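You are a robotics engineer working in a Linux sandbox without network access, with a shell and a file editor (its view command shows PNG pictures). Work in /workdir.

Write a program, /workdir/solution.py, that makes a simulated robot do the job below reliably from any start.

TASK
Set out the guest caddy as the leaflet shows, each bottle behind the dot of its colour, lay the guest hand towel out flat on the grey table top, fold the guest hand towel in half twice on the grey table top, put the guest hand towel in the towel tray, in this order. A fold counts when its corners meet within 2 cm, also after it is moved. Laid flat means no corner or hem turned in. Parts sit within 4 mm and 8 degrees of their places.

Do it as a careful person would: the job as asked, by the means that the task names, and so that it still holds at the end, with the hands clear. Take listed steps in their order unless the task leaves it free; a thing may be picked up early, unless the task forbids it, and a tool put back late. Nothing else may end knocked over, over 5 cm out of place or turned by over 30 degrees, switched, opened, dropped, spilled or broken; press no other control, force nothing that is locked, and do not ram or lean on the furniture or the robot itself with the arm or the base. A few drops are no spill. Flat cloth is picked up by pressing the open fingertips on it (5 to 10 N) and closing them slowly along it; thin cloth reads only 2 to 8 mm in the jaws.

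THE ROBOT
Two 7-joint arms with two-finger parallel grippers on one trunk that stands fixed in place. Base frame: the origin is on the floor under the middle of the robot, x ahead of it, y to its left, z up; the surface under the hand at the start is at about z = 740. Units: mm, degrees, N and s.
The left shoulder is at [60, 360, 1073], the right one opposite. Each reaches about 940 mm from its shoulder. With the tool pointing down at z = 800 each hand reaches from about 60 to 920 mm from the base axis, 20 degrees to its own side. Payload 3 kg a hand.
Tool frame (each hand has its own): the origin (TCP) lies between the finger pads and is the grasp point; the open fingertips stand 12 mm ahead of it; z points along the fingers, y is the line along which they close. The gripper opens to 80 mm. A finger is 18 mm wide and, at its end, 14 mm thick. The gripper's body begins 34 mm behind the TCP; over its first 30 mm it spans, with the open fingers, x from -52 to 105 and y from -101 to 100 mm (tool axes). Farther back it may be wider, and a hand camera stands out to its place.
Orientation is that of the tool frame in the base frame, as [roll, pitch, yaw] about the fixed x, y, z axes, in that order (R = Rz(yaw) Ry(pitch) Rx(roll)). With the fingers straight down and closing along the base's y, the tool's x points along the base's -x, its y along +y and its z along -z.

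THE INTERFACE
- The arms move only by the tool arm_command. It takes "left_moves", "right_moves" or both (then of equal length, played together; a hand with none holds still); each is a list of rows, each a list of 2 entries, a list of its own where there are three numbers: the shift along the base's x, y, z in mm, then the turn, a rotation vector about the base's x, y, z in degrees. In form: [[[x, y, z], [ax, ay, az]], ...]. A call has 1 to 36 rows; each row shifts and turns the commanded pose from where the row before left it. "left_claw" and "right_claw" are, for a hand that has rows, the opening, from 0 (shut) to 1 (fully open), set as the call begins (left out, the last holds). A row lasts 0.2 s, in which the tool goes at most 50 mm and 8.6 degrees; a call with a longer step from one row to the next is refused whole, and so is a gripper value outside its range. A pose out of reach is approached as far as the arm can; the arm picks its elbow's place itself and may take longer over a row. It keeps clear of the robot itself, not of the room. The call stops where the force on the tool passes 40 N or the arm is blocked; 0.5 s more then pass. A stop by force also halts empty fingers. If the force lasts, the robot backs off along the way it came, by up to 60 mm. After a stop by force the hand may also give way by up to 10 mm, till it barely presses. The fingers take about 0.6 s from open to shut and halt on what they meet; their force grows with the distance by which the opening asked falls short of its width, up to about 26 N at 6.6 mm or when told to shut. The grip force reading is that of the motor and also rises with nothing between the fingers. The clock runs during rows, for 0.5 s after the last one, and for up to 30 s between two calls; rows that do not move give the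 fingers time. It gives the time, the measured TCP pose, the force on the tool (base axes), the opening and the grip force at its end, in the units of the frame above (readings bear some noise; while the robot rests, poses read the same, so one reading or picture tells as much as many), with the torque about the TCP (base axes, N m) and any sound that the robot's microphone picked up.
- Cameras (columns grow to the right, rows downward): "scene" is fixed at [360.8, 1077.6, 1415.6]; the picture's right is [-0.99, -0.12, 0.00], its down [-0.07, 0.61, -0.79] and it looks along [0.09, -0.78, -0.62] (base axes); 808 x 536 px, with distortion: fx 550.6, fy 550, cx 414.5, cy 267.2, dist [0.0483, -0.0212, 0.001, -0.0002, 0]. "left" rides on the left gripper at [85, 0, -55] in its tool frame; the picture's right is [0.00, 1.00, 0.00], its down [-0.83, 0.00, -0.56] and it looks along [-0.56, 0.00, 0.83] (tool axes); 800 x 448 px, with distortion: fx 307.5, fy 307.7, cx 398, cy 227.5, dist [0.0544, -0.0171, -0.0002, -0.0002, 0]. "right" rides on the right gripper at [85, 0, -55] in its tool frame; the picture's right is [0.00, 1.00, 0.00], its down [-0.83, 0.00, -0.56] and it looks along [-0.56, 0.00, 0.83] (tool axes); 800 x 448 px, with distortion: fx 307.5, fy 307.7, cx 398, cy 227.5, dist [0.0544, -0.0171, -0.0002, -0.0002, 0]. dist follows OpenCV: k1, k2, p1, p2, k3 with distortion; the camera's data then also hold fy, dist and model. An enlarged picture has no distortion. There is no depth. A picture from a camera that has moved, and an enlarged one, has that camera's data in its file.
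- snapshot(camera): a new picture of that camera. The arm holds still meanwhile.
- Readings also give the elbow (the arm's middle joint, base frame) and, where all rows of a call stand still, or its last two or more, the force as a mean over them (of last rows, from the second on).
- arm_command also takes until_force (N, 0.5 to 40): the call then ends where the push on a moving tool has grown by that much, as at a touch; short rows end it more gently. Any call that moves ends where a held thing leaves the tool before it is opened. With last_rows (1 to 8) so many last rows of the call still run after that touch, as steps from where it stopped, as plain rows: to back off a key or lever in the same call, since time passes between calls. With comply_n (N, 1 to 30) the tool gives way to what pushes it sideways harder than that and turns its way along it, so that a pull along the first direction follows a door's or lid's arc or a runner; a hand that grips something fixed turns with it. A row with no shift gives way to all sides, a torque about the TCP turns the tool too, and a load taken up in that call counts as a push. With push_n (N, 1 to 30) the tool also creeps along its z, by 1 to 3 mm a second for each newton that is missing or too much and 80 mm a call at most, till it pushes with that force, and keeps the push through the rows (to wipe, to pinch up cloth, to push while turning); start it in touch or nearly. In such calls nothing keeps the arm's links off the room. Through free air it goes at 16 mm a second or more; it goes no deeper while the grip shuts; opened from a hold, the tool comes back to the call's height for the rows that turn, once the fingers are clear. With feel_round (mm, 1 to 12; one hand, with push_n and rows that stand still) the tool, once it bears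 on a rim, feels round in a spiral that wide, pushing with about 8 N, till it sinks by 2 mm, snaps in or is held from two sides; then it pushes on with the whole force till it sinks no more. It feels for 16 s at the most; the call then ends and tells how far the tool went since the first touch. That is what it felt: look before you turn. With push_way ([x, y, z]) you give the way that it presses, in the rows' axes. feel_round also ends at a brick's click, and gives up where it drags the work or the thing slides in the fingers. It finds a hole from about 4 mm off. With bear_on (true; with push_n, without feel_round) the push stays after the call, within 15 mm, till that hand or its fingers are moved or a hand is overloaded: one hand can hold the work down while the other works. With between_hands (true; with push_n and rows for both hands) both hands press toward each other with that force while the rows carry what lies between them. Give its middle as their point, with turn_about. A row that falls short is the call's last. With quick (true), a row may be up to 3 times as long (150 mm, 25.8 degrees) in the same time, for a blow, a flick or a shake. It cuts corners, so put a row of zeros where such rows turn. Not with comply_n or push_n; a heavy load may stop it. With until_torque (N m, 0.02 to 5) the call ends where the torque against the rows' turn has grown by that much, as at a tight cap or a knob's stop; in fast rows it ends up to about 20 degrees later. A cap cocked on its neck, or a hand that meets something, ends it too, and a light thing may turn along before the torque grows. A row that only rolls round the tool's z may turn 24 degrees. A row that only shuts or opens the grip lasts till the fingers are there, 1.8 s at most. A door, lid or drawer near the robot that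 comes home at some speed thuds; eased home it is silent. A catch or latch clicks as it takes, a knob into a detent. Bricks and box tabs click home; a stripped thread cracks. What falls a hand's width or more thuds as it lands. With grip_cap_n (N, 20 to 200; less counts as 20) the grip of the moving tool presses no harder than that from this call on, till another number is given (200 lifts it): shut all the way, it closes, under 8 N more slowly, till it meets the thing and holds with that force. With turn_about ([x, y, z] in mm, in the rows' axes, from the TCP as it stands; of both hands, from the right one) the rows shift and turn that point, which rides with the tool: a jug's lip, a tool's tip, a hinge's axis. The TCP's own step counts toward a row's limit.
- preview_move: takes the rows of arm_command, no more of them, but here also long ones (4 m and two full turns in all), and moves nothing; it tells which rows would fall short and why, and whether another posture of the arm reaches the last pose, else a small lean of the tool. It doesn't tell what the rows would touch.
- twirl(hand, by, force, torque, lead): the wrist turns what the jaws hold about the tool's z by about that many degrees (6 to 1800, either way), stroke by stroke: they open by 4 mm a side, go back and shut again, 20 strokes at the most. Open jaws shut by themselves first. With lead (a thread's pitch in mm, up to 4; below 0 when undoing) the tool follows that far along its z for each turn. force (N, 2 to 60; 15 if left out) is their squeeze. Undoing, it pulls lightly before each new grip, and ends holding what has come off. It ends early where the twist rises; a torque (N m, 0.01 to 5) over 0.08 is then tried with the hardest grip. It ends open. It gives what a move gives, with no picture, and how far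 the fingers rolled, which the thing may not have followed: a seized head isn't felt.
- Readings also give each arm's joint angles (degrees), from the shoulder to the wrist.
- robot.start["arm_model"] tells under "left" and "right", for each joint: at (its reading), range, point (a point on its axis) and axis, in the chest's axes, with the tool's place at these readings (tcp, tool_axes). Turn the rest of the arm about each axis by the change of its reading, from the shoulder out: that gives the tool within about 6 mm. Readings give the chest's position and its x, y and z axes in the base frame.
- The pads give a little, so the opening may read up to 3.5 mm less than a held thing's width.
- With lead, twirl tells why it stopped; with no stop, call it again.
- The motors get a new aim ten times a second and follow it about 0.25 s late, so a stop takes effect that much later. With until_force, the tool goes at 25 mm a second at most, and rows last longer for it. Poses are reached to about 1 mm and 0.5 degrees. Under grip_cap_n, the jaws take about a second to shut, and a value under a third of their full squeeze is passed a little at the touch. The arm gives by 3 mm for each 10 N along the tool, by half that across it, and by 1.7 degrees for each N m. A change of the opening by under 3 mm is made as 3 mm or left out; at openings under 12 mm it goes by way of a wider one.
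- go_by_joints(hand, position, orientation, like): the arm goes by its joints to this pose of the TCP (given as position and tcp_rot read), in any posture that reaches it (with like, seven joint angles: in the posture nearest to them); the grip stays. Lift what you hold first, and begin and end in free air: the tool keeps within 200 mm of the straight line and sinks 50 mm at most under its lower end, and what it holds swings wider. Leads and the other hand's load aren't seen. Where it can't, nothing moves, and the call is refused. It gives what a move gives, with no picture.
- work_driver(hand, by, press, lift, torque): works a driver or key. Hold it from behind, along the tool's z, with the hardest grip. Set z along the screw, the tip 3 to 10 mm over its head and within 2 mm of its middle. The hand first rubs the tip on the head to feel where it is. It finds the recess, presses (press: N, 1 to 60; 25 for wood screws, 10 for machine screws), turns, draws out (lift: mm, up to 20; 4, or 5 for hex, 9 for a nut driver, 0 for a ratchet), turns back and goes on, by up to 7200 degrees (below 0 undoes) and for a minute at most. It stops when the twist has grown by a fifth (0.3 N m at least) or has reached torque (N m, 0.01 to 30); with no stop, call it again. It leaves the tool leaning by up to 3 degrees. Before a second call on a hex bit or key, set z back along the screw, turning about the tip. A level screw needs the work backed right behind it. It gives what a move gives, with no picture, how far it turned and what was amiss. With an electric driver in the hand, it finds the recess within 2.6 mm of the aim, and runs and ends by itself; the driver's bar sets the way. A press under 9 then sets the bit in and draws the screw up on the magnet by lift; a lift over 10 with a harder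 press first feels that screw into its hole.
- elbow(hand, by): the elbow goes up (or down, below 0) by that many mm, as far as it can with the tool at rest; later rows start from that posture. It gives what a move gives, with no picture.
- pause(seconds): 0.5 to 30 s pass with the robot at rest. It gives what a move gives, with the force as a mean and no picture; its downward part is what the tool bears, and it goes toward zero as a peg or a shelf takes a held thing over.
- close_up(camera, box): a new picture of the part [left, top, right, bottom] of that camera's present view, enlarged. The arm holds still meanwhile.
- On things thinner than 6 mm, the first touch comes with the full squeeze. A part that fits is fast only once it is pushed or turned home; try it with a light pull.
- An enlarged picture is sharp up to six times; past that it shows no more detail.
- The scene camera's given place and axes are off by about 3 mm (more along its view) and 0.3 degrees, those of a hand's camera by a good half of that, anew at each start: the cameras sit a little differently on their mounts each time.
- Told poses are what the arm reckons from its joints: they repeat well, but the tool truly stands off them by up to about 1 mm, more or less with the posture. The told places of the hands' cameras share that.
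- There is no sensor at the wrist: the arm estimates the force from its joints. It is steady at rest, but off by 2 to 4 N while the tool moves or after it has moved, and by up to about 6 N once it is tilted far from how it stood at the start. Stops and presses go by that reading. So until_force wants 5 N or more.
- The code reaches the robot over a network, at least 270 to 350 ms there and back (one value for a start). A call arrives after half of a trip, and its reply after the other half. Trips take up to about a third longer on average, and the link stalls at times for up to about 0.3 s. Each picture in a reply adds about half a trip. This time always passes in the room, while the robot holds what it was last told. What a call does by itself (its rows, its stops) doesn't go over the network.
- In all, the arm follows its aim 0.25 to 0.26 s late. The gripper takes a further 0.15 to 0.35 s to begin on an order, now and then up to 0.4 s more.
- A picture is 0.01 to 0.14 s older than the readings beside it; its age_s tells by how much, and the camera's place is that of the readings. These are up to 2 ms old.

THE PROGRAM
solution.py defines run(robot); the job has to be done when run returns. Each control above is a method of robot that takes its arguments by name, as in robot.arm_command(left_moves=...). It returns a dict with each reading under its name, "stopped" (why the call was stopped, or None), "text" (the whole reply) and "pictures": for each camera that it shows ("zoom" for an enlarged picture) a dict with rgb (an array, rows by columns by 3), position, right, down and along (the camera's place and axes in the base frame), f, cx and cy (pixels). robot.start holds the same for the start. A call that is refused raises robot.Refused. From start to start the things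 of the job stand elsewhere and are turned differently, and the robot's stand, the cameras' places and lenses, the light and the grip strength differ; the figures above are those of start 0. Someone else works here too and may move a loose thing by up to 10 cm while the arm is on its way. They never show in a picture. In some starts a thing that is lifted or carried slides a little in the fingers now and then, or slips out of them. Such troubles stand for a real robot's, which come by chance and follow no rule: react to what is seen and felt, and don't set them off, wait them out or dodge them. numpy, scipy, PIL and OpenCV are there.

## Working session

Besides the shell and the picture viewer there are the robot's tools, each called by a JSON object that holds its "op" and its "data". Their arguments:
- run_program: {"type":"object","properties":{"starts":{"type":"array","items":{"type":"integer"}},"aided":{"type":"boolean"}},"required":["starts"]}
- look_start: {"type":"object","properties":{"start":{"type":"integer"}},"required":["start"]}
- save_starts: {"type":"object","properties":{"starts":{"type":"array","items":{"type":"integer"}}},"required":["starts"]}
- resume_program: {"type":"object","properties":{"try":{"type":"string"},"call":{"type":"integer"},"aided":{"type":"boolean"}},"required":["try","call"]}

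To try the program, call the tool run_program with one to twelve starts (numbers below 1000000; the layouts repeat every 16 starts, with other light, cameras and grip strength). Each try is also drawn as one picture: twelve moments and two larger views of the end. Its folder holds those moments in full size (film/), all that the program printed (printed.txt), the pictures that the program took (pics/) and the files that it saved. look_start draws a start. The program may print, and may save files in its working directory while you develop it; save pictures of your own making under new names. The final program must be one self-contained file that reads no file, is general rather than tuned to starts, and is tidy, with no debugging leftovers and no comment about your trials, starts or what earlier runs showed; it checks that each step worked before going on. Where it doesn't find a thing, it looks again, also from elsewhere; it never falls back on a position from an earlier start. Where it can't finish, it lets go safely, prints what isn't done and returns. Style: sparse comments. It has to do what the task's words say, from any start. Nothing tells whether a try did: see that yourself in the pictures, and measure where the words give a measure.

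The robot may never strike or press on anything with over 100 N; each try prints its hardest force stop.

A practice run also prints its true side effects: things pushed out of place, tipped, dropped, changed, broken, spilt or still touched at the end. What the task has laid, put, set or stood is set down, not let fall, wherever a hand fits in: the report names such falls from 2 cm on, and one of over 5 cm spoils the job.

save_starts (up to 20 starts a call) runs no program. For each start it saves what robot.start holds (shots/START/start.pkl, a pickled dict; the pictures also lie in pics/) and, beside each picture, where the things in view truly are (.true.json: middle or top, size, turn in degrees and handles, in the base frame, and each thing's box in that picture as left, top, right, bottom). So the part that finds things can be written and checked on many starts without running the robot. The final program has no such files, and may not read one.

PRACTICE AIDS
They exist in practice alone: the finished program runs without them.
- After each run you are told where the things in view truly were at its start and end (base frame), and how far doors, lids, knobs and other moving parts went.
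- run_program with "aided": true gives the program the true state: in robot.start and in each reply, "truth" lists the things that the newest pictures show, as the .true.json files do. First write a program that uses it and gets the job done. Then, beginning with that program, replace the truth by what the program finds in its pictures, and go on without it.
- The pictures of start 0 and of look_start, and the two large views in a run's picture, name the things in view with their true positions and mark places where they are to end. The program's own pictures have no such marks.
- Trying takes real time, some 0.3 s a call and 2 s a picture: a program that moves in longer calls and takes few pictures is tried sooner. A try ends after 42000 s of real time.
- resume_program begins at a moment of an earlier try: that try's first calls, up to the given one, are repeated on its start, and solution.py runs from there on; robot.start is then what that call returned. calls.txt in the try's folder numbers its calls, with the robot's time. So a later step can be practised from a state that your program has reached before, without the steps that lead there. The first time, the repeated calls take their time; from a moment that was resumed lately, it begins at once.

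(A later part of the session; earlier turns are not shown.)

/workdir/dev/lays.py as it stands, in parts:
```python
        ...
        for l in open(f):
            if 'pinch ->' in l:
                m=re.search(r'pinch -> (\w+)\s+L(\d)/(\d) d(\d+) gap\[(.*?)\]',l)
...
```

View /workdir/dev/a.png

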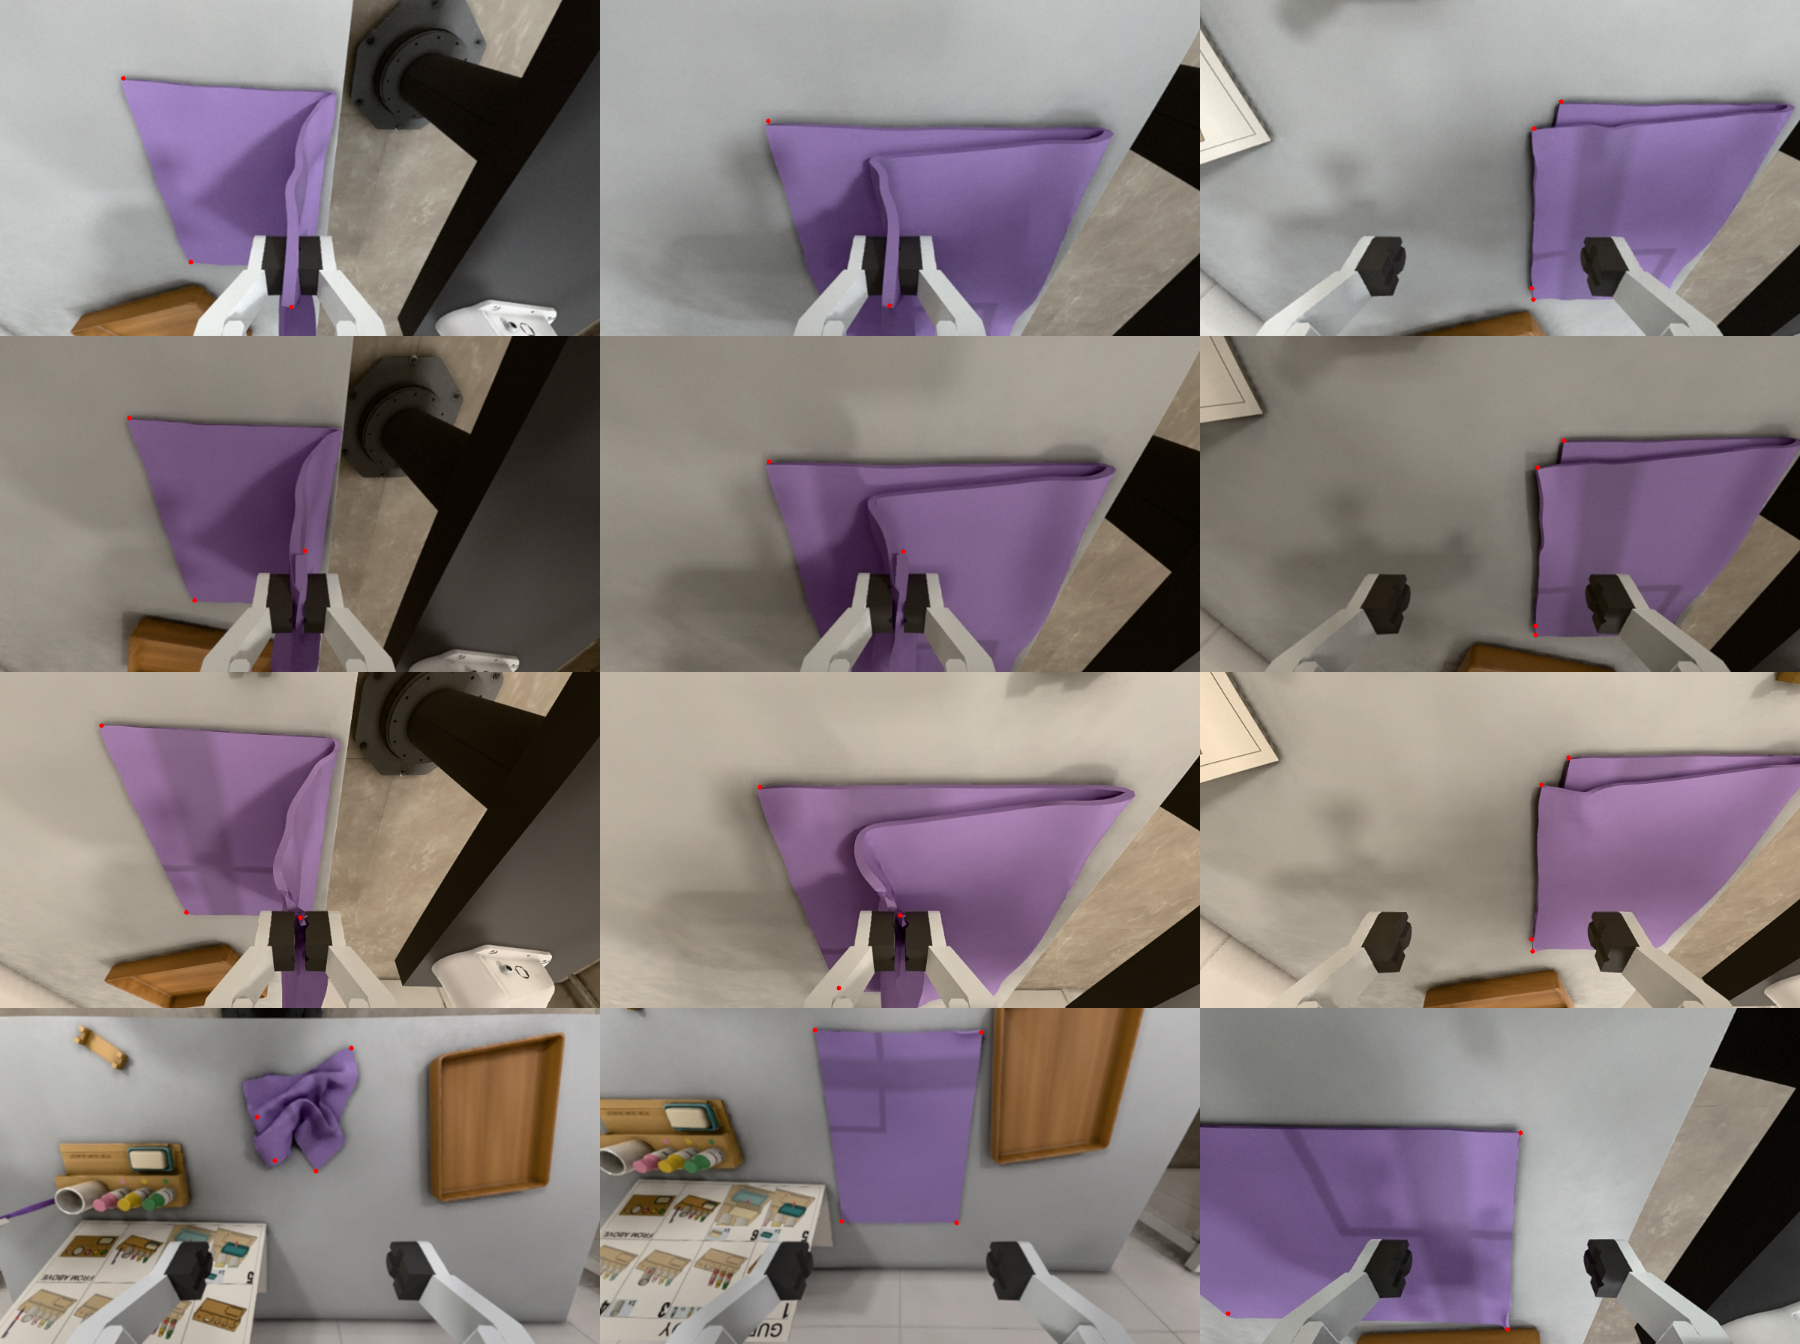

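```bash
cd /workdir; for r in 027 028 029 030 031; do for d in runs/${r}_start*; do awk -v d=${d#runs/} '/ERR1/{e=$0; n=1} /INSP table|ERR2/{ if(n){print d, e, "||", $0; n=0}}' $d/log.txt | sed 's/\.0\b//g; s/  */ /g; s/, /,/g; s/_start/ /' | cut -c1-190; done; done
```

```text
027 16 165.1 ERR1 12 [1,6,13] [0,11,17] [209,300,208,299] 1 || 222.2 ERR2 19 ([[0,0,3],[4,6,9],[-4,15,14],[-6,-1,28]],16) [204,156,206,143] ([-2,-3],0)
027 18 140.1 ERR1 20 [0,15,10] [14,21,5] [208,312,208,301] 1 || 147.7 ERR2 None ([[0,0,3],[-296,7,3],[-21,14,8],[-311,7,13]],311) [202,299,200,291] ([-3,-3],0)
027 19 146.5 ERR1 18 [-7,5,8] [-8,11,6] [194,305,207,303] 1 || 208.9 ERR2 29 ([[0,0,3],[-8,6,8],[4,11,12],[3,-18,31]],29) [208,156,212,144] ([0,-1],0)
027 23 146.9 ERR1 22 [-2,11,14] [9,25,11] [210,304,202,301] 1 || 211.3 ERR2 19 ([[0,0,3],[-1,12,9],[0,14,15],[-15,9,31]],17) [207,151,205,143] ([-41,24],-89)
027 25 236.5 ERR1 36 [-2,7,4] [-4,9,9] [195,300,204,300] 1 || 328.7 ERR2 26 ([[0,0,3],[-3,7,6],[2,16,9],[3,-8,27]],24) [208,161,206,145] ([3,-1],0)
027 26 129.6 ERR1 15 [3,11,9] [-3,15,18] [209,304,206,299] 1 || 185.6 ERR2 34 ([[0,0,3],[3,11,7],[8,9,12],[-1,-12,27]],23) [205,155,206,147] ([-44,20],-90)
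027 27 132.8 ERR1 22 [-8,19,2] [12,27,12] [203,310,202,300] 1 || 199.7 ERR2 23 ([[0,0,3],[-8,19,5],[8,15,11],[-12,9,33]],21) [205,153,206,143] ([-1,-3],0)
027 28 150.5 ERR1 20 [2,13,10] [5,17,15] [205,307,209,302] 1 || 209.1 ERR2 22 ([[0,0,3],[3,13,7],[14,14,9],[-7,11,25]],22) [204,152,212,143] ([-1,-4],0)
028 32 170.6 ERR1 34 24 16 [0,6,5] [1,12,13] [210,299,207,299] 1 far -1 || 225.6 ERR2 54 18 20 ([[0,0,3],[2,7,8],[2,17,15],[-3,-2,28]],19) [206,159,205,145] ([-1,-6],0)
028 33 123.2 ERR1 34 14 14 [2,6,14] [1,14,15] [210,300,210,299] 1 far -3 || 182.1 ERR2 60 36 26 ([[0,0,3],[4,6,8],[0,24,20],[-11,6,30]],24) [209,161,202,150] ([0,-5],0)
028 33 623.3 ERR1 34 14 17 [-2,11,10] [12,15,7] [211,305,207,303] 1 far 0 || 679.5 ERR2 48 10 24 ([[0,0,3],[-1,11,8],[5,19,13],[-13,6,31]],21) [208,158,206,149] ([0,-5],0)
028 34 136.9 ERR1 34 8 6 [8,1,10] [-4,4,17] [209,295,210,299] 1 far -2 || 195.5 ERR2 48 36 28 ([[0,0,3],[9,0,8],[7,19,17],[5,-5,35]],24) [209,161,208,146] ([-1,-4],0)
028 34 499.5 ERR1 34 14 33 [2,6,8] [-31,-19,3] [219,295,210,300] 1 far 4 || 555.7 ERR2 60 36 63 ([[0,0,3],[4,7,6],[5,42,10],[-42,-22,52]],77) [205,158,216,135] ([-2,-4],0)
028 34 857.5 ERR1 43 8 58 [-57,9,16] [-41,12,18] [198,295,207,302] 1 far -30 || 913.7 ERR2 60 36 26 ([[0,0,3],[-2,9,11],[-38,22,15],[1,-7,29]],49) [209,161,209,146] ([-1,-4],0)
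028 35 136.4 ERR1 43 8 16 [-10,6,5] [7,16,10] [210,302,208,303] 1 far -1 || 196.4 ERR2 54 36 13 ([[0,0,3],[-10,7,7],[7,7,9],[3,-4,28]],17) [209,155,212,145] ([-2,-2],0)
028 38 128.3 ERR1 34 24 13 [3,8,7] [2,15,14] [209,305,209,300] 1 far -1 || 190.4 ERR2 60 10 20 ([[0,0,3],[2,7,9],[3,17,14],[2,-1,30]],18) [209,160,207,147] ([-4,-5],0)
028 39 171 ERR1 34 8 18 [-20,4,6] [-3,11,6] [207,296,205,299] 1 far 1 || 230 ERR2 60 36 18 ([[0,0,3],[-16,5,9],[2,11,29],[1,-5,30]],20) [211,156,207,149] ([1,-1],0)
028 39 928.7 ERR1 34 14 54 [-47,2,33] [-96,13,12] [201,299,206,300] 1 far -33 || 989.7 ERR2 54 18 3 ([[0,0,3],[-2,0,9],[-137,-38,13],[0,0,15]],144) [206,141,206,141] ([1,-2],0)
028 41 130.3 ERR1 43 14 12 [2,7,9] [6,13,18] [206,302,209,300] 1 far -14 || 197.1 ERR2 48 18 21 ([[0,0,3],[3,8,8],[11,20,12],[1,2,29]],23) [213,160,210,144] ([-2,-6],0)
028 41 903.7 ERR1 28 24 12 [-3,0,6] [1,14,8] [205,295,205,300] 1 far 10 || 1004.3 ERR2 54 10 15 ([[0,0,4],[-3,1,10],[8,4,23],[8,-7,26]],13) [213,154,213,152] ([-2,-6],0)
028 42 125.3 ERR1 34 8 13 [1,6,18] [1,12,12] [208,302,211,299] 1 far -5 || 183.3 ERR2 48 18 21 ([[0,0,3],[6,7,9],[-5,31,14],[-7,13,28]],31) [211,161,210,147] ([0,-1],0)
028 42 606.2 ERR1 34 14 25 [3,3,9] [14,17,12] [210,295,211,302] 1 far 11 || 663.5 ERR2 60 10 21 ([[0,0,3],[2,3,10],[4,13,16],[-8,-3,28]],20) [208,155,206,147] ([0,-1],0)
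028 43 126.7 ERR1 34 14 7 [4,4,10] [1,8,15] [211,300,210,300] 1 far -4 || 194.6 ERR2 48 36 19 ([[0,0,3],[5,3,9],[4,12,19],[0,-7,32]],19) [207,157,208,144] ([0,0],1)
028 43 673.2 ERR1 34 14 18 [0,7,12] [14,15,14] [212,302,209,301] 1 far 0 || 747.3 ERR2 54 36 24 ([[0,0,3],[1,8,8],[10,15,15],[3,-15,20]],30) [204,161,213,148] ([0,0],1)
028 44 143 ERR1 34 24 12 [-9,5,5] [3,11,6] [209,298,202,301] 1 far -4 || 206 ERR2 60 18 19 ([[0,0,3],[-3,5,9],[8,10,19],[2,-7,29]],17) [207,156,209,143] ([0,-2],0)
028 44 903 ERR1 34 24 24 [1,8,9] [14,19,5] [211,306,210,303] 1 far 4 || 962.1 ERR2 60 18 22 ([[0,0,3],[1,8,8],[7,18,19],[-11,3,29]],23) [206,160,208,144] ([0,-1],0)
028 46 171.6 ERR1 28 8 4 [4,0,5] [-1,3,6] [209,295,210,300] 1 far 18 || 236.8 ERR2 60 18 23 ([[0,0,3],[5,0,8],[6,18,21],[4,-2,29]],20) [210,162,206,151] ([0,-5],0)
028 46 854.1 ERR1 28 24 17 [-1,2,10] [0,17,20] [201,300,201,301] 1 far 9 || 916.2 ERR2 48 18 21 ([[0,0,3],[-2,3,8],[-33,30,10],[1,-14,16]],57) [205,163,202,144] ([0,-5],0)
029 106 266 643.6 ERR1 (4,14) 1 [-4,2,10] [8,12,6] || 294 709.4 ERR2 [[0,0,3],[-4,3,9],[9,9,14],[0,-10,28]] 21 [208,156,211,145]
029 110 98 258.1 ERR1 (4,14) 1 [3,9,7] [9,14,6] || 127 325.2 ERR2 [[0,0,3],[3,9,8],[12,12,14],[-9,-3,29]] 26 [205,155,212,145]
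029 97 52 115.5 ERR1 (7,16) 1 [2,6,9] [3,16,19] || 81 184.2 ERR2 [[0,0,3],[2,6,8],[4,16,13],[2,-6,27]] 22 [206,160,205,147]
029 97 217 455.2 ERR1 (4,14) 1 [-2,4,9] [3,10,13] || 246 522.3 ERR2 [[0,0,3],[-1,5,8],[3,17,11],[-1,-6,34]] 24 [210,160,207,147]
029 98 53 122.3 ERR1 (4,14) 1 [-3,9,5] [-4,16,16] || 82 191.3 ERR2 [[0,0,3],[-2,9,8],[-1,21,16],[0,1,32]] 21 [209,164,208,147]
029 99 56 136.4 ERR1 (4,14) 1 [-11,2,8] [-5,8,7] || 85 208.1 ERR2 [[0,0,3],[-11,3,9],[-3,9,14],[2,-9,27]] 19 [210,154,212,148]
030 112 65 157 ERR1 1 [1,10,8] [14,18,16] || 97 227.7 INSP table [11,22] [[0,11,9],[9,17,14],[2,-7,37]] 25 [205,158,209,146] tug 1.1
030 114 88 227.4 ERR1 1 [0,9,4] [-5,15,19] || 121 301.9 INSP table [2,20] [[-1,10,8],[-1,16,13],[0,-1,28]] 17 [207,161,208,147] tug 0.7
030 115 53 126.5 ERR1 1 [-2,10,8] [8,9,5] || 85 199.7 INSP table [12,20] [[-3,8,8],[0,22,13],[-11,4,30]] 22 [209,159,203,149] tug 0.7
030 118 56 132.3 ERR1 1 [-4,8,10] [7,11,13] || 86 198.6 INSP table [3,19] [[-4,9,8],[1,23,11],[-4,8,28]] 23 [211,159,204,147] tug 1.1
030 119 190 472.7 ERR1 1 [-9,6,6] [-4,15,0] || 221 541.9 INSP table [2,17] [[-10,6,9],[0,13,22],[6,-1,18]] 17 [210,156,212,153] tug 0.7
030 121 50 117.4 ERR1 1 [2,12,7] [7,16,17] || 81 192.7 INSP table [13,22] [[2,11,8],[8,26,15],[-2,5,30]] 27 [209,163,208,148] tug 1.1
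030 122 51 116.4 ERR1 1 [2,14,5] [4,17,14] || 81 183.8 INSP table [9,19] [[2,13,7],[7,14,24],[2,-1,28]] 16 [205,159,210,148] tug 0.7
030 124 56 134.7 ERR1 1 [-2,13,6] [6,21,15] || 91 212.6 INSP table [6,16] [[-2,13,9],[3,21,13],[-3,6,34]] 21 [207,160,206,146] tug 1.1
031 128 336 683.5 ERR1 1 [-1,13,10] [10,15,13] 17.7 || 390 806 INSP table [27,13] [[1,12,6],[-3,28,12],[-26,15,28]] 30 [206,158,206,147] low [0,23] [1,5]
031 130 308 592.1 ERR1 1 [1,8,3] [0,15,6] 17 || 341 663.1 INSP table [6,22] [[1,9,7],[-4,14,21],[-5,-4,30]] 18 [206,159,205,145] low [-3,10] [3,5]
031 131 325 643.6 ERR1 1 [-3,4,7] [4,10,13] 16 || 357 714.6 INSP table [4,21] [[-4,5,8],[-6,14,13],[-5,-6,29]] 20 [208,158,205,147] low [-3,10] [2,4]
031 139 349 691.2 ERR1 1 [-2,10,5] [10,15,9] 14.1 || 443 907.8 INSP table [8,24] [[-2,10,8],[2,16,15],[-9,-6,36]] 25 [206,159,204,147] low [0,15] [2,4]
031 142 357 710.4 ERR1 1 [-1,8,9] [9,12,5] 12.6 || 389 784 INSP table [7,21] [[-2,10,8],[-4,19,16],[-6,-1,30]] 20 [208,161,205,147] low [-3,15] [3,4]
```

```bash
cd /workdir; for r in 030 031; do for d in runs/${r}_start*; do echo "= ${d#runs/}"; grep -h "INSP\|L4/1\|L4/4" $d/log.txt | sed 's/\.0\b//g; s/  */ /g; s/, /,/g; s/pitch.*//; s/pinch -> //' | cut -c1-130; done; done | grep -v "^= .*XX" | head -120; cat dev/w7.py
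```

```text
= 030_start112
97 227.7 INSP table [11,22] [[0,11,9],[9,17,14],[2,-7,37]] 25 [205,158,209,146] tug 1.1
106 243.1 True L4/1 d44 gap[3.2] [([17.6,17.2],0)] 
113 256.6 INSP table [5,19] [[-1,11,9],[8,17,14],[7,-1,28]] 19 [204,158,212,146] tug 1.1
128 281.7 True L4/4 d66 gap[18.7] [([15.1,1.7],4)] 
138 303.5 INSP tray [4,19] [[-2,7,15],[15,6,16],[14,-14,25]] 26 [211,153,210,151] tug 0.7
147 320.7 True L4/1 d44 gap[3.2] [([23,22.6],0)] 
154 332.8 INSP tray [3,11] [[-1,7,15],[15,6,17],[13,-4,26]] 17 [207,153,209,152] tug 0.7
158 342.5 INSP tray [3,11] [[-1,7,15],[15,6,17],[13,-4,26]] 17 [214,160,218,156] tug 0.7
167 358.6 True L4/1 d44 gap[3.2] [([22.8,22.4],1)] 
= 030_start113
= 030_start114
121 301.9 INSP table [2,20] [[-1,10,8],[-1,16,13],[0,-1,28]] 17 [207,161,208,147] tug 0.7
130 317.2 True L4/1 d44 gap[6.6] [([16.9,16.3],3)] 
137 328.6 INSP table [2,21] [[-1,10,8],[-1,15,13],[4,-4,20]] 20 [206,160,207,149] tug 0.7
146 343.5 True L4/1 d44 gap[8.4] [([17.1,16.5],3)] 
153 354.5 INSP table [2,19] [[-2,9,7],[-3,6,13],[3,-10,32]] 20 [207,153,212,148] tug 0.7
168 381 True L4/4 d66 gap[16.2] [([15.1,2],8)] 
178 403.1 INSP tray [2,22] [[2,7,14],[2,14,21],[2,-8,26]] 22 [207,160,209,151] tug 1.1
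187 419.5 True L4/1 d44 gap[9] [([23.6,23.2],2)] 
194 431.6 INSP tray [6,19] [[3,8,14],[0,-11,19],[0,-12,48]] 20 [209,152,214,152] tug 1.1
203 448.5 True L4/1 d44 gap[9] [([22.8,22.4],2)] 
210 461 INSP tray [3,63] [[2,8,15],[4,-26,22],[-2,-18,65]] 34 [209,142,217,154] tug 1.1
214 468.3 INSP tray [3,63] [[2,8,15],[4,-26,22],[-2,-18,65]] 34 [215,150,216,160] tug 1.1
223 484.8 True L4/1 d44 gap[4.8] [([27,26.6],8)] 
= 030_start115
85 199.7 INSP table [12,20] [[-3,8,8],[0,22,13],[-11,4,30]] 22 [209,159,203,149] tug 0.7
94 214.4 True L4/1 d44 gap[3.1] [([17.1,16.3],1)] 
101 226.2 INSP table [6,14] [[-2,8,8],[1,21,13],[-1,9,28]] 21 [210,155,206,149] tug 0.7
116 252.7 True L4/4 d66 gap[17.7] [([15.6,2.1],7)] 
126 276 INSP tray [2,16] [[5,4,14],[10,15,20],[8,0,27]] 18 [213,158,207,151] tug 0.7
130 284.4 INSP tray [2,16] [[5,4,14],[10,15,20],[8,0,27]] 18 [217,164,214,155] tug 0.7
139 299.4 True L4/1 d44 gap[5.3] [([22.8,22.4],1)] 
= 030_start116
= 030_start118
86 198.6 INSP table [3,19] [[-4,9,8],[1,23,11],[-4,8,28]] 23 [211,159,204,147] tug 1.1
101 224.7 True L4/4 d66 gap[18.2] [([15.5,2.1],5)] 
111 249.6 INSP tray [1,18] [[3,10,15],[8,18,20],[4,3,27]] 20 [208,158,209,150] tug 0.7
115 262.9 INSP tray [1,19] [[3,10,15],[8,18,20],[4,3,27]] 20 [221,164,216,156] tug 0.7
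124 280.6 True L4/1 d44 gap[5.2] [([22.9,22.1],1)] 
= 030_start119
221 541.9 INSP table [2,17] [[-10,6,9],[0,13,22],[6,-1,18]] 17 [210,156,212,153] tug 0.7
236 567.8 True L4/4 d66 gap[19.5] [([15.6,2.3],7)] 
246 590.1 INSP tray [2,11] [[3,1,14],[14,4,17],[19,-7,22]] 20 [214,151,201,152] tug 0.7
250 601 INSP tray [1,11] [[3,1,14],[14,4,17],[19,-7,22]] 20 [218,158,205,157] tug 0.7
259 617.1 True L4/1 d44 gap[4.8] [([22.8,22.4],2)] 
= 030_start121
81 192.7 INSP table [13,22] [[2,11,8],[8,26,15],[-2,5,30]] 27 [209,163,208,148] tug 1.1
90 209.9 True L4/1 d44 gap[3.2] [([16.9,16.3],0)] 
97 222.2 INSP table [5,17] [[3,11,8],[8,25,14],[8,8,30]] 26 [209,159,213,149] tug 1.1
112 248.1 True L4/4 d66 gap[20] [([15.3,2.2],7)] 
122 270.5 INSP tray [3,17] [[-4,9,13],[10,18,15],[9,0,26]] 20 [209,158,206,151] tug 1.1
126 282.8 INSP tray [4,17] [[-4,9,13],[10,18,15],[9,0,26]] 20 [220,163,215,157] tug 1.1
135 301.7 True L4/1 d44 gap[4.4] [([22,21.4],2)] 
= 030_start122
81 183.8 INSP table [9,19] [[2,13,7],[7,14,24],[2,-1,28]] 16 [205,159,210,148] tug 0.7
90 198.8 True L4/1 d44 gap[5.1] [([17.5,16.9],2)] 
97 211.4 INSP table [2,17] [[2,11,7],[6,12,14],[8,-2,21]] 14 [206,156,213,148] tug 0.7
112 240 True L4/4 d66 gap[17.7] [([15.4,2.4],6)] 
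122 262.7 INSP tray [4,21] [[-3,10,13],[13,7,19],[11,-13,25]] 27 [213,154,212,151] tug 0.7
131 281.2 True L4/1 d44 gap[12.6] [([22.2,21.8],1)] 
138 295.8 INSP tray [3,22] [[-3,-3,15],[11,0,18],[10,-21,48]] 23 [213,148,223,153] tug 0.7
147 314.7 True L4/1 d44 gap[12.2] [([24,23.9],2)] 
154 329 INSP tray [9,24] [[-3,-40,14],[12,-13,26],[6,-27,64]] 40 [212,133,232,154] tug 0.7
170 367.2 INSP tray [26,-14] [[-31,-13,15],[-57,15,11],[-42,8,38]] 59 [211,129,189,134] tug 0.7
179 384.3 True L4/1 d44 gap[3.1] [([24.6,24.2],5)] 
= 030_start123
= 030_start124
91 212.6 INSP table [6,16] [[-2,13,9],[3,21,13],[-3,6,34]] 21 [207,160,206,146] tug 1.1
106 238.5 True L4/4 d66 gap[18.1] [([15.2,1.8],4)] 
116 261.6 INSP tray [2,17] [[-5,12,13],[-2,18,18],[-2,1,29]] 18 [207,161,208,153] tug 1.1
120 274.3 INSP tray [2,18] [[-5,12,13],[-2,18,18],[-2,1,29]] 18 [214,168,214,159] tug 1.1
129 291 True L4/1 d44 gap[3.8] [([22.5,22.3],4)] 
= 030_start126
= 031_start128
390 806 INSP table [27,13] [[1,12,6],[-3,28,12],[-26,15,28]] 30 [206,158,206,147] low [0,23] [1,5]
399 820.9 True L4/1 d44 gap[3.1] [([18.3,17.3],3)] 
406 832.6 INSP table [4,17] [[-2,13,6],[-9,27,13],[-4,12,28]] 28 [205,161,207,149] low [6,77] [7,-47]
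421 859.6 True L4/4 d66 gap[17.1] [([15.7,2.5],8)] 
431 882.2 INSP tray [8,15] [[-2,9,12],[-6,24,18],[-8,12,29]] 25 [209,160,209,152]
= 031_start130
341 663.1 INSP table [6,22] [[1,9,7],[-4,14,21],[-5,-4,30]] 18 [206,159,205,145] low [-3,10] [3,5]
350 683.4 True L4/1 d44 gap[6] [([18.6,17.6],4)] 
360 714 INSP table [0,22] [[-2,9,7],[-8,13,19],[7,-5,19]] 23 [206,159,208,146] low [3,72] [17,-54]
369 733.4 True L4/1 d44 gap[4.8] [([19.9,17.5],2)] 
376 749 INSP table [-3,26] [[-4,8,8],[-12,9,19],[13,-5,19]] 29 [206,160,207,147] low [21,131] [47,-106]
385 769 True L4/1 d44 gap[5.2] [([21.1,17.5],4)] 
= 031_start131
357 714.6 INSP table [4,21] [[-4,5,8],[-6,14,13],[-5,-6,29]] 20 [208,158,205,147] low [-3,10] [2,4]
366 729.7 True L4/1 d44 gap[5] [([17.5,16.9],2)] 
373 742.6 INSP table [1,25] [[-6,4,8],[-11,11,13],[7,-9,24]] 27 [209,160,211,148] low [3,76] [19,-57]
382 759.7 True L4/1 d44 gap[4.7] [([19.3,16.9],1)] 
389 772.2 INSP table [3,13] [[-7,4,7],[-12,9,11],[10,7,19]] 22 [211,150,219,146] low [17,108] [39,-83]
404 800.5 True L4/4 d66 gap[18] [([15,2.1],6)] 
414 823.5 INSP tray [-5,21] [[4,3,15],[-2,10,19],[16,-13,21]] 28 [213,156,207,152]
423 839.7 True L4/1 d44 gap[4.7] [([24.2,23.4],1)] 
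430 851.7 INSP tray [1,21] [[3,4,15],[-2,8,19],[17,-9,27]] 25 [213,152,215,154]
439 867.4 True L4/1 d44 gap[4.3] [([29.7,27.6],1)] 
446 880.5 INSP tray [3,1] [[4,1,12],[1,2,17],[13,11,40]] 16 [214,141,217,152]
= 031_start132
= 031_start133
= 031_start135
= 031_start136
= 031_start138
= 031_start139
443 907.8 INSP table [8,24] [[-2,10,8],[2,16,15],[-9,-6,36]] 25 [206,159,204,147] low [0,15] [2,4]
452 928.7 True L4/1 d44 gap[3.7] [([18.2,17],2)] 
459 945.2 INSP table [5,19] [[-5,10,8],[-5,10,17],[0,-3,34]] 14 [208,159,211,146] low [7,67] [10,-48]
= 031_start141
= 031_start142
389 784 INSP table [7,21] [[-2,10,8],[-4,19,16],[-6,-1,30]] 20 [208,161,205,147] low [-3,15] [3,4]
398 800 True L4/1 d44 gap[6.5] [([18.3,17.5],1)] 
405 812 INSP table [2,23] [[-5,8,8],[-10,15,16],[5,-6,24]] 26 [209,160,210,149] low [4,74] [16,-54]
414 828.5 True L4/1 d44 gap[6.1] [([19.9,18.1],1)] 
421 840.7 INSP table [-3,28] [[-8,7,8],[-15,12,16],[11,-2,24]] 30 [208,161,211,149] low [26,135] [48,-107]
430 860.6 True L4/1 d44 gap[4.8] [([20.5,16.9],2)] 
= 031_start143
def state(T):
    C=tw()[T.order]; X=way(T.hem_end); N=np.array([X,T.sideways*left_of(X)])
    return [I([*(N@(c-C[0])[:2]),c[2]-740]) for c in C[1:]],spreadof(C[:,:2])
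_in=Towel.inspect
def inspect(T,o):
    r=_in(T,o)
    if hasattr(T,'order'): log(SPY.n,SPY.t,'INSP','tray' if T.in_tray(o.middle) else 'table',r and I(r[2]@r[1]),*state(T),sides(o,T.hem_end),'tug',TUG)
    return r
Towel.inspect=inspect
_sq=Towel.square_up
def square_up(T,o):
    global TUG
    TUG=rnd.choice([.7,1.1]); r=_sq(T,o); log(SPY.n,SPY.t,'TRAY' if T.in_tray(o.middle) else 'ERR2',r,round(T.apart,1) if T.apart<99 else None,*state(T),'redone',T.redone); return r
Towel.square_up=square_up
_ff=Towel.first_fold
def first_fold(T,o):
    C=tw(); i=np.argsort(C[:,0]); B,A=(sorted(j,key=lambda k:-C[k,1]*T.sideways) for j in(i[:2],i[2:])); T.order=[A[0],B[0],B[1],A[1]]
    r=_ff(T,o); C=tw()[T.order]; f=vec(1,T.sideways,1)
    log(SPY.n,SPY.t,'ERR1',r,I((C[1]-C[0])*f),I((C[2]-C[3])*f)); return r
Towel.first_fold=first_fold
_lk=Towel.look
def look(T,layers=1):
    if SPY.t>LIMIT: raise GiveUp('time')
    o=_lk(T,layers); twlog(f'look a{o.area:.2f} {sides(o,T.hem_end)}'); return o
Towel.look=look
_lay=Towel.lay
def lay(T,p,sure): log('   lay sure' if sure else '   lay short'); return _lay(T,p,sure)
Towel.lay=lay
LIMIT=600
_run=run
@guarded
def run(robot):
    trace_towel()
    b=Bench(robot); b.get_bearings(); loose(b); T=Towel(b)
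    try:
        while 1: T.put_away(); log(SPY.n,SPY.t,'DONE'); T.redone=0; T.shunned=[]
    except GiveUp as e: log('GIVEUP',e)
```

```bash
cd /workdir; for r in 027 028 029 030; do echo == $r; grep -h -A14 "def first_fold" src_$r/g_towel.py | grep -v '^$' | cut -c1-170; grep -h "SET_ASIDE.*= " src_$r/g_towel.py | head -2; done; cat dev/w6.py | head -40
```

```text
== 027
    def first_fold(self, quad):
        return self.fold(self.first_strokes(quad, self.far, self.bench.blocks()), SINGLE, LENGTH, vec(0, self.set_aside * self.sideways))
    def second_fold(self, quad):
        aim = vec(0, -self.set_aside * self.sideways)
        return self.fold(self.second_strokes(quad, self.sideways, self.bench.blocks()), DOUBLE, WIDTH, aim)
    def ways_to_stow(self, quad, middle, axis, floor):
        """(cost, pinch, steps): the short hems are pinched beside the corners, lifted till the packet hangs, and trailed down."""
        along, length, blocks = unit(quad[1] - quad[0]), SHAPES[2][0], self.bench.blocks()
        inward, hanging, end = left_of(along), length - PACKET.in_jaws, length / 2 - PACKET.in_jaws
        aside = self.sideways * (norm(quad[1] - quad[0]) / 2 - self.from_corner)
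        spot = quad[:2].mean(0) + aside * along
        for hand, sense, onward in itertools.product(HANDS, (1, -1), (axis, -axis)):
            picks = [pinching(hand, spot, sense * along, inward, PACKET, pitch) for pitch in range(-18, 19, 6)]
SET_ASIDE = 10.0
== 028
    def first_fold(self, quad):
        def aim(targets, span):
            lead = "left" if self.sideways > 0 else "right"
            along, slack = facing(targets)[OTHER[lead]], norm(np.subtract(*targets.values())) - span + 2
            return {lead: targets[lead] + min(SET_ASIDE[0], SET_ASIDE[1] - slack) * along,
                    OTHER[lead]: targets[OTHER[lead]] + SET_ASIDE[1] * along}
        return self.fold(self.first_strokes(quad, self.far, self.bench.blocks()), FIRST, LENGTH, aim)
    def second_fold(self, quad):
        def aim(targets, span):
            return respaced(targets, span - 2)
        return self.fold(self.second_strokes(quad, self.sideways, self.bench.blocks()), DOUBLE, WIDTH, aim)
SET_ASIDE = 4.0, 14.0
== 029
    def first_fold(self, outline):
        def aim(targets, span):
            lead = "left" if self.sideways > 0 else "right"
            along, slack = facing(targets)[OTHER[lead]], norm(np.subtract(*targets.values())) - span + 2
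            return {lead: targets[lead] + min(SET_ASIDE[0], SET_ASIDE[1] - slack) * along,
                    OTHER[lead]: targets[OTHER[lead]] + SET_ASIDE[1] * along - 2 * across(targets, AHEAD)}
        stroke = self.turn_over(self.first_strokes(outline.quad(), self.far, self.bench.blocks()), SINGLE, LENGTH, aim)
        return 1 if stroke and self.scatter(stroke) < 19.5 else 0
    def second_fold(self, outline):
        def aim(targets, span):
            return respaced(targets, span - 2)
        if not self.turn_over(self.second_strokes(outline.quad(), self.sideways, self.bench.blocks()), DOUBLE, WIDTH, aim):
SET_ASIDE = 4.0, 14.0
== 030
    def first_fold(self, outline):
        lead = "left" if self.sideways > 0 else "right"
        def aim(targets, span):
            along, onward = facing(targets)[OTHER[lead]], across(targets, AHEAD)
            slack = max(3, norm(np.subtract(*targets.values())) - span)
            # A thin grip holds less of the hem.
            ahead = {hand: np.interp(self.arms.gap(hand), (3.1, 4.3), (7, 0)) for hand in HANDS}
            return {lead: targets[lead] + (SET_ASIDE - max(0, slack - 7) / 2) * along + (ahead[lead] - 1) * onward,
                    OTHER[lead]: targets[OTHER[lead]] + (SET_ASIDE + min(slack, 3.5 + slack / 2)) * along
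                    + (ahead[OTHER[lead]] - 6) * onward}
        stroke = self.turn_over(self.first_strokes(outline.quad(), self.far, self.bench.blocks()), SINGLE, LENGTH, aim)
        return 1 if stroke and self.good_enough(self.scatter(stroke, lead)) else 0
GAIN, SET_ASIDE, MEET, TUG = 21.0, 10.0, 20.0, 0.8
def axes_of(T,o):
    q=o.quad(T.hem_end); i=int(T.sideways>0); X=unit(q[0]-q[3]+q[1]-q[2]); return q[i],np.array([X,T.sideways*left_of(X)])
def state(T,N):
    C=tw()[T.order]; return [I([*(N@(c-C[0])[:2]),c[2]-740]) for c in C],spreadof(C[:,:2])
def above(T,c,N,floor):
    b=T.bench; hand=HANDS[int(c[1]<-70)]; b.park(OTHER[hand]); tgt=vec(c-5*N.sum(0),floor+15)
    cost,pose=min(((strain(hand,p)+.3*abs(p[3]-b.arms.pose(hand)[3])/3,p) for k in (-N[0],-N[1],-N.sum(0)) for p in [looking(tgt,200,easy_yaw(hand,c,heading(k)+180),0)]),key=cost_of)
    b.arms.travel(hand,pose,850,gap=80); T.gauge(hand,c,N,4); return hand
def best(T,hand,opts,gap):
    bl=T.bench.blocks(hollow=True)
    cost,p=min(((strain(hand,p)+.3*norm(p[4:])+.05*abs(p[3]-T.arms.pose(hand)[3])+crowding(moved(p,z=2),gap,bl,room=4),p) for p in opts),key=cost_of)
    return p if cost<math.inf else None
def down(T,hand,p,gap):
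    A=T.arms; A.travel(hand,moved(p,z=45),850,gap=gap); A.move(hand,p,step=8,until_force=8); return A.pose(hand)[2]<p[2]+3
def trial(T,hand,kind,N,floor,k):
    A=T.arms; C=tw()[T.order]; L=C[:,:2]@N.T; X,Y=N; at=lambda x,y:x*X+y*Y; u=floor-TABLE
    if kind in('nudge','nudge2'):
        gap=0 if kind=='nudge' else 70; m=rnd.choice([3,-3])-6*k; x=L[2,0]-14-gap/2; y0=L[:,1].max()+3+9+1.5; y1=L[3,1]+3+9+m
        p=best(T,hand,[tips_at(at(x,y0),floor+7,easy_yaw(hand,C[0],heading(s*Y)),a*Y+r*X) for s in(1,-1) for a in(0,-10,10) for r in((0,-15,15) if not gap else(0,))],gap)
        if p is None: return 'no room'
        if down(T,hand,p,gap): A.move(hand,moved(p,(y1-y0)*Y),moved(p,(y1-y0)*Y),step=3); A.move(hand,moved(p,(y1-y0+6)*Y,10),moved(p,z=60),step=10)
        else: A.move(hand,moved(p,z=60)); return 'blocked'
        return m
    if kind=='pat':
        p=best(T,hand,[tips_at(at(L[3,0]-16,L[3,1]-12),floor+16,easy_yaw(hand,C[0],heading(s*Y)),a*Y+r*X) for s in(1,-1) for a in(0,-15,15) for r in(0,-15,15)],0)
        if p is None: return 'no room'
        A.travel(hand,moved(p,z=45),850,gap=0); A.move(hand,p,step=5,until_force=6); A.move(hand,moved(p,z=60),step=15); return
    P={'pin':PACKET._replace(from_side=16,clearance=7),'shift':TOP_HALF._replace(from_side=20),'pull':Pinch(4,1,44,50,18.5,20,40)}[kind]
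    if kind=='pull': P=P._replace(clearance=14); edge=at(*(L[3]+3)); u+=3.5
    else: edge=at(L[2,0]+3,L[2:,1].max()+3)
    p=best(T,hand,[moved(pinching(hand,edge-(s<0)*2*P.from_side*X,-s*X,-Y,P,a),z=u) for s in(1,-1) for a in range(-24,25,12)],P.gap)
    if p is None: return 'no room'
    A.travel(hand,moved(p,z=80),850,gap=80)
    if kind=='pin':
        if down(T,hand,moved(p,z=10),P.gap):
            A.move(hand,moved(p,z=-ARM_GIVE),step=2); m=rnd.choice([3,-5])-6*k; d=np.clip(L[2,1]-L[3,1]-m+7,8,45)
            A.command({hand:[[(-d/4*vec(Y,0)).tolist(),[0,0,0]]]*2+[STILL]*2},P.gap-d); T.release([hand],P.gap); return m
        return T.release([hand])
    if not T.pinch({hand:p},P): return 'miss'
    d=vec(0,12) if kind=='pull' else (L[0]+L[1]-L[2]-L[3])/2
```

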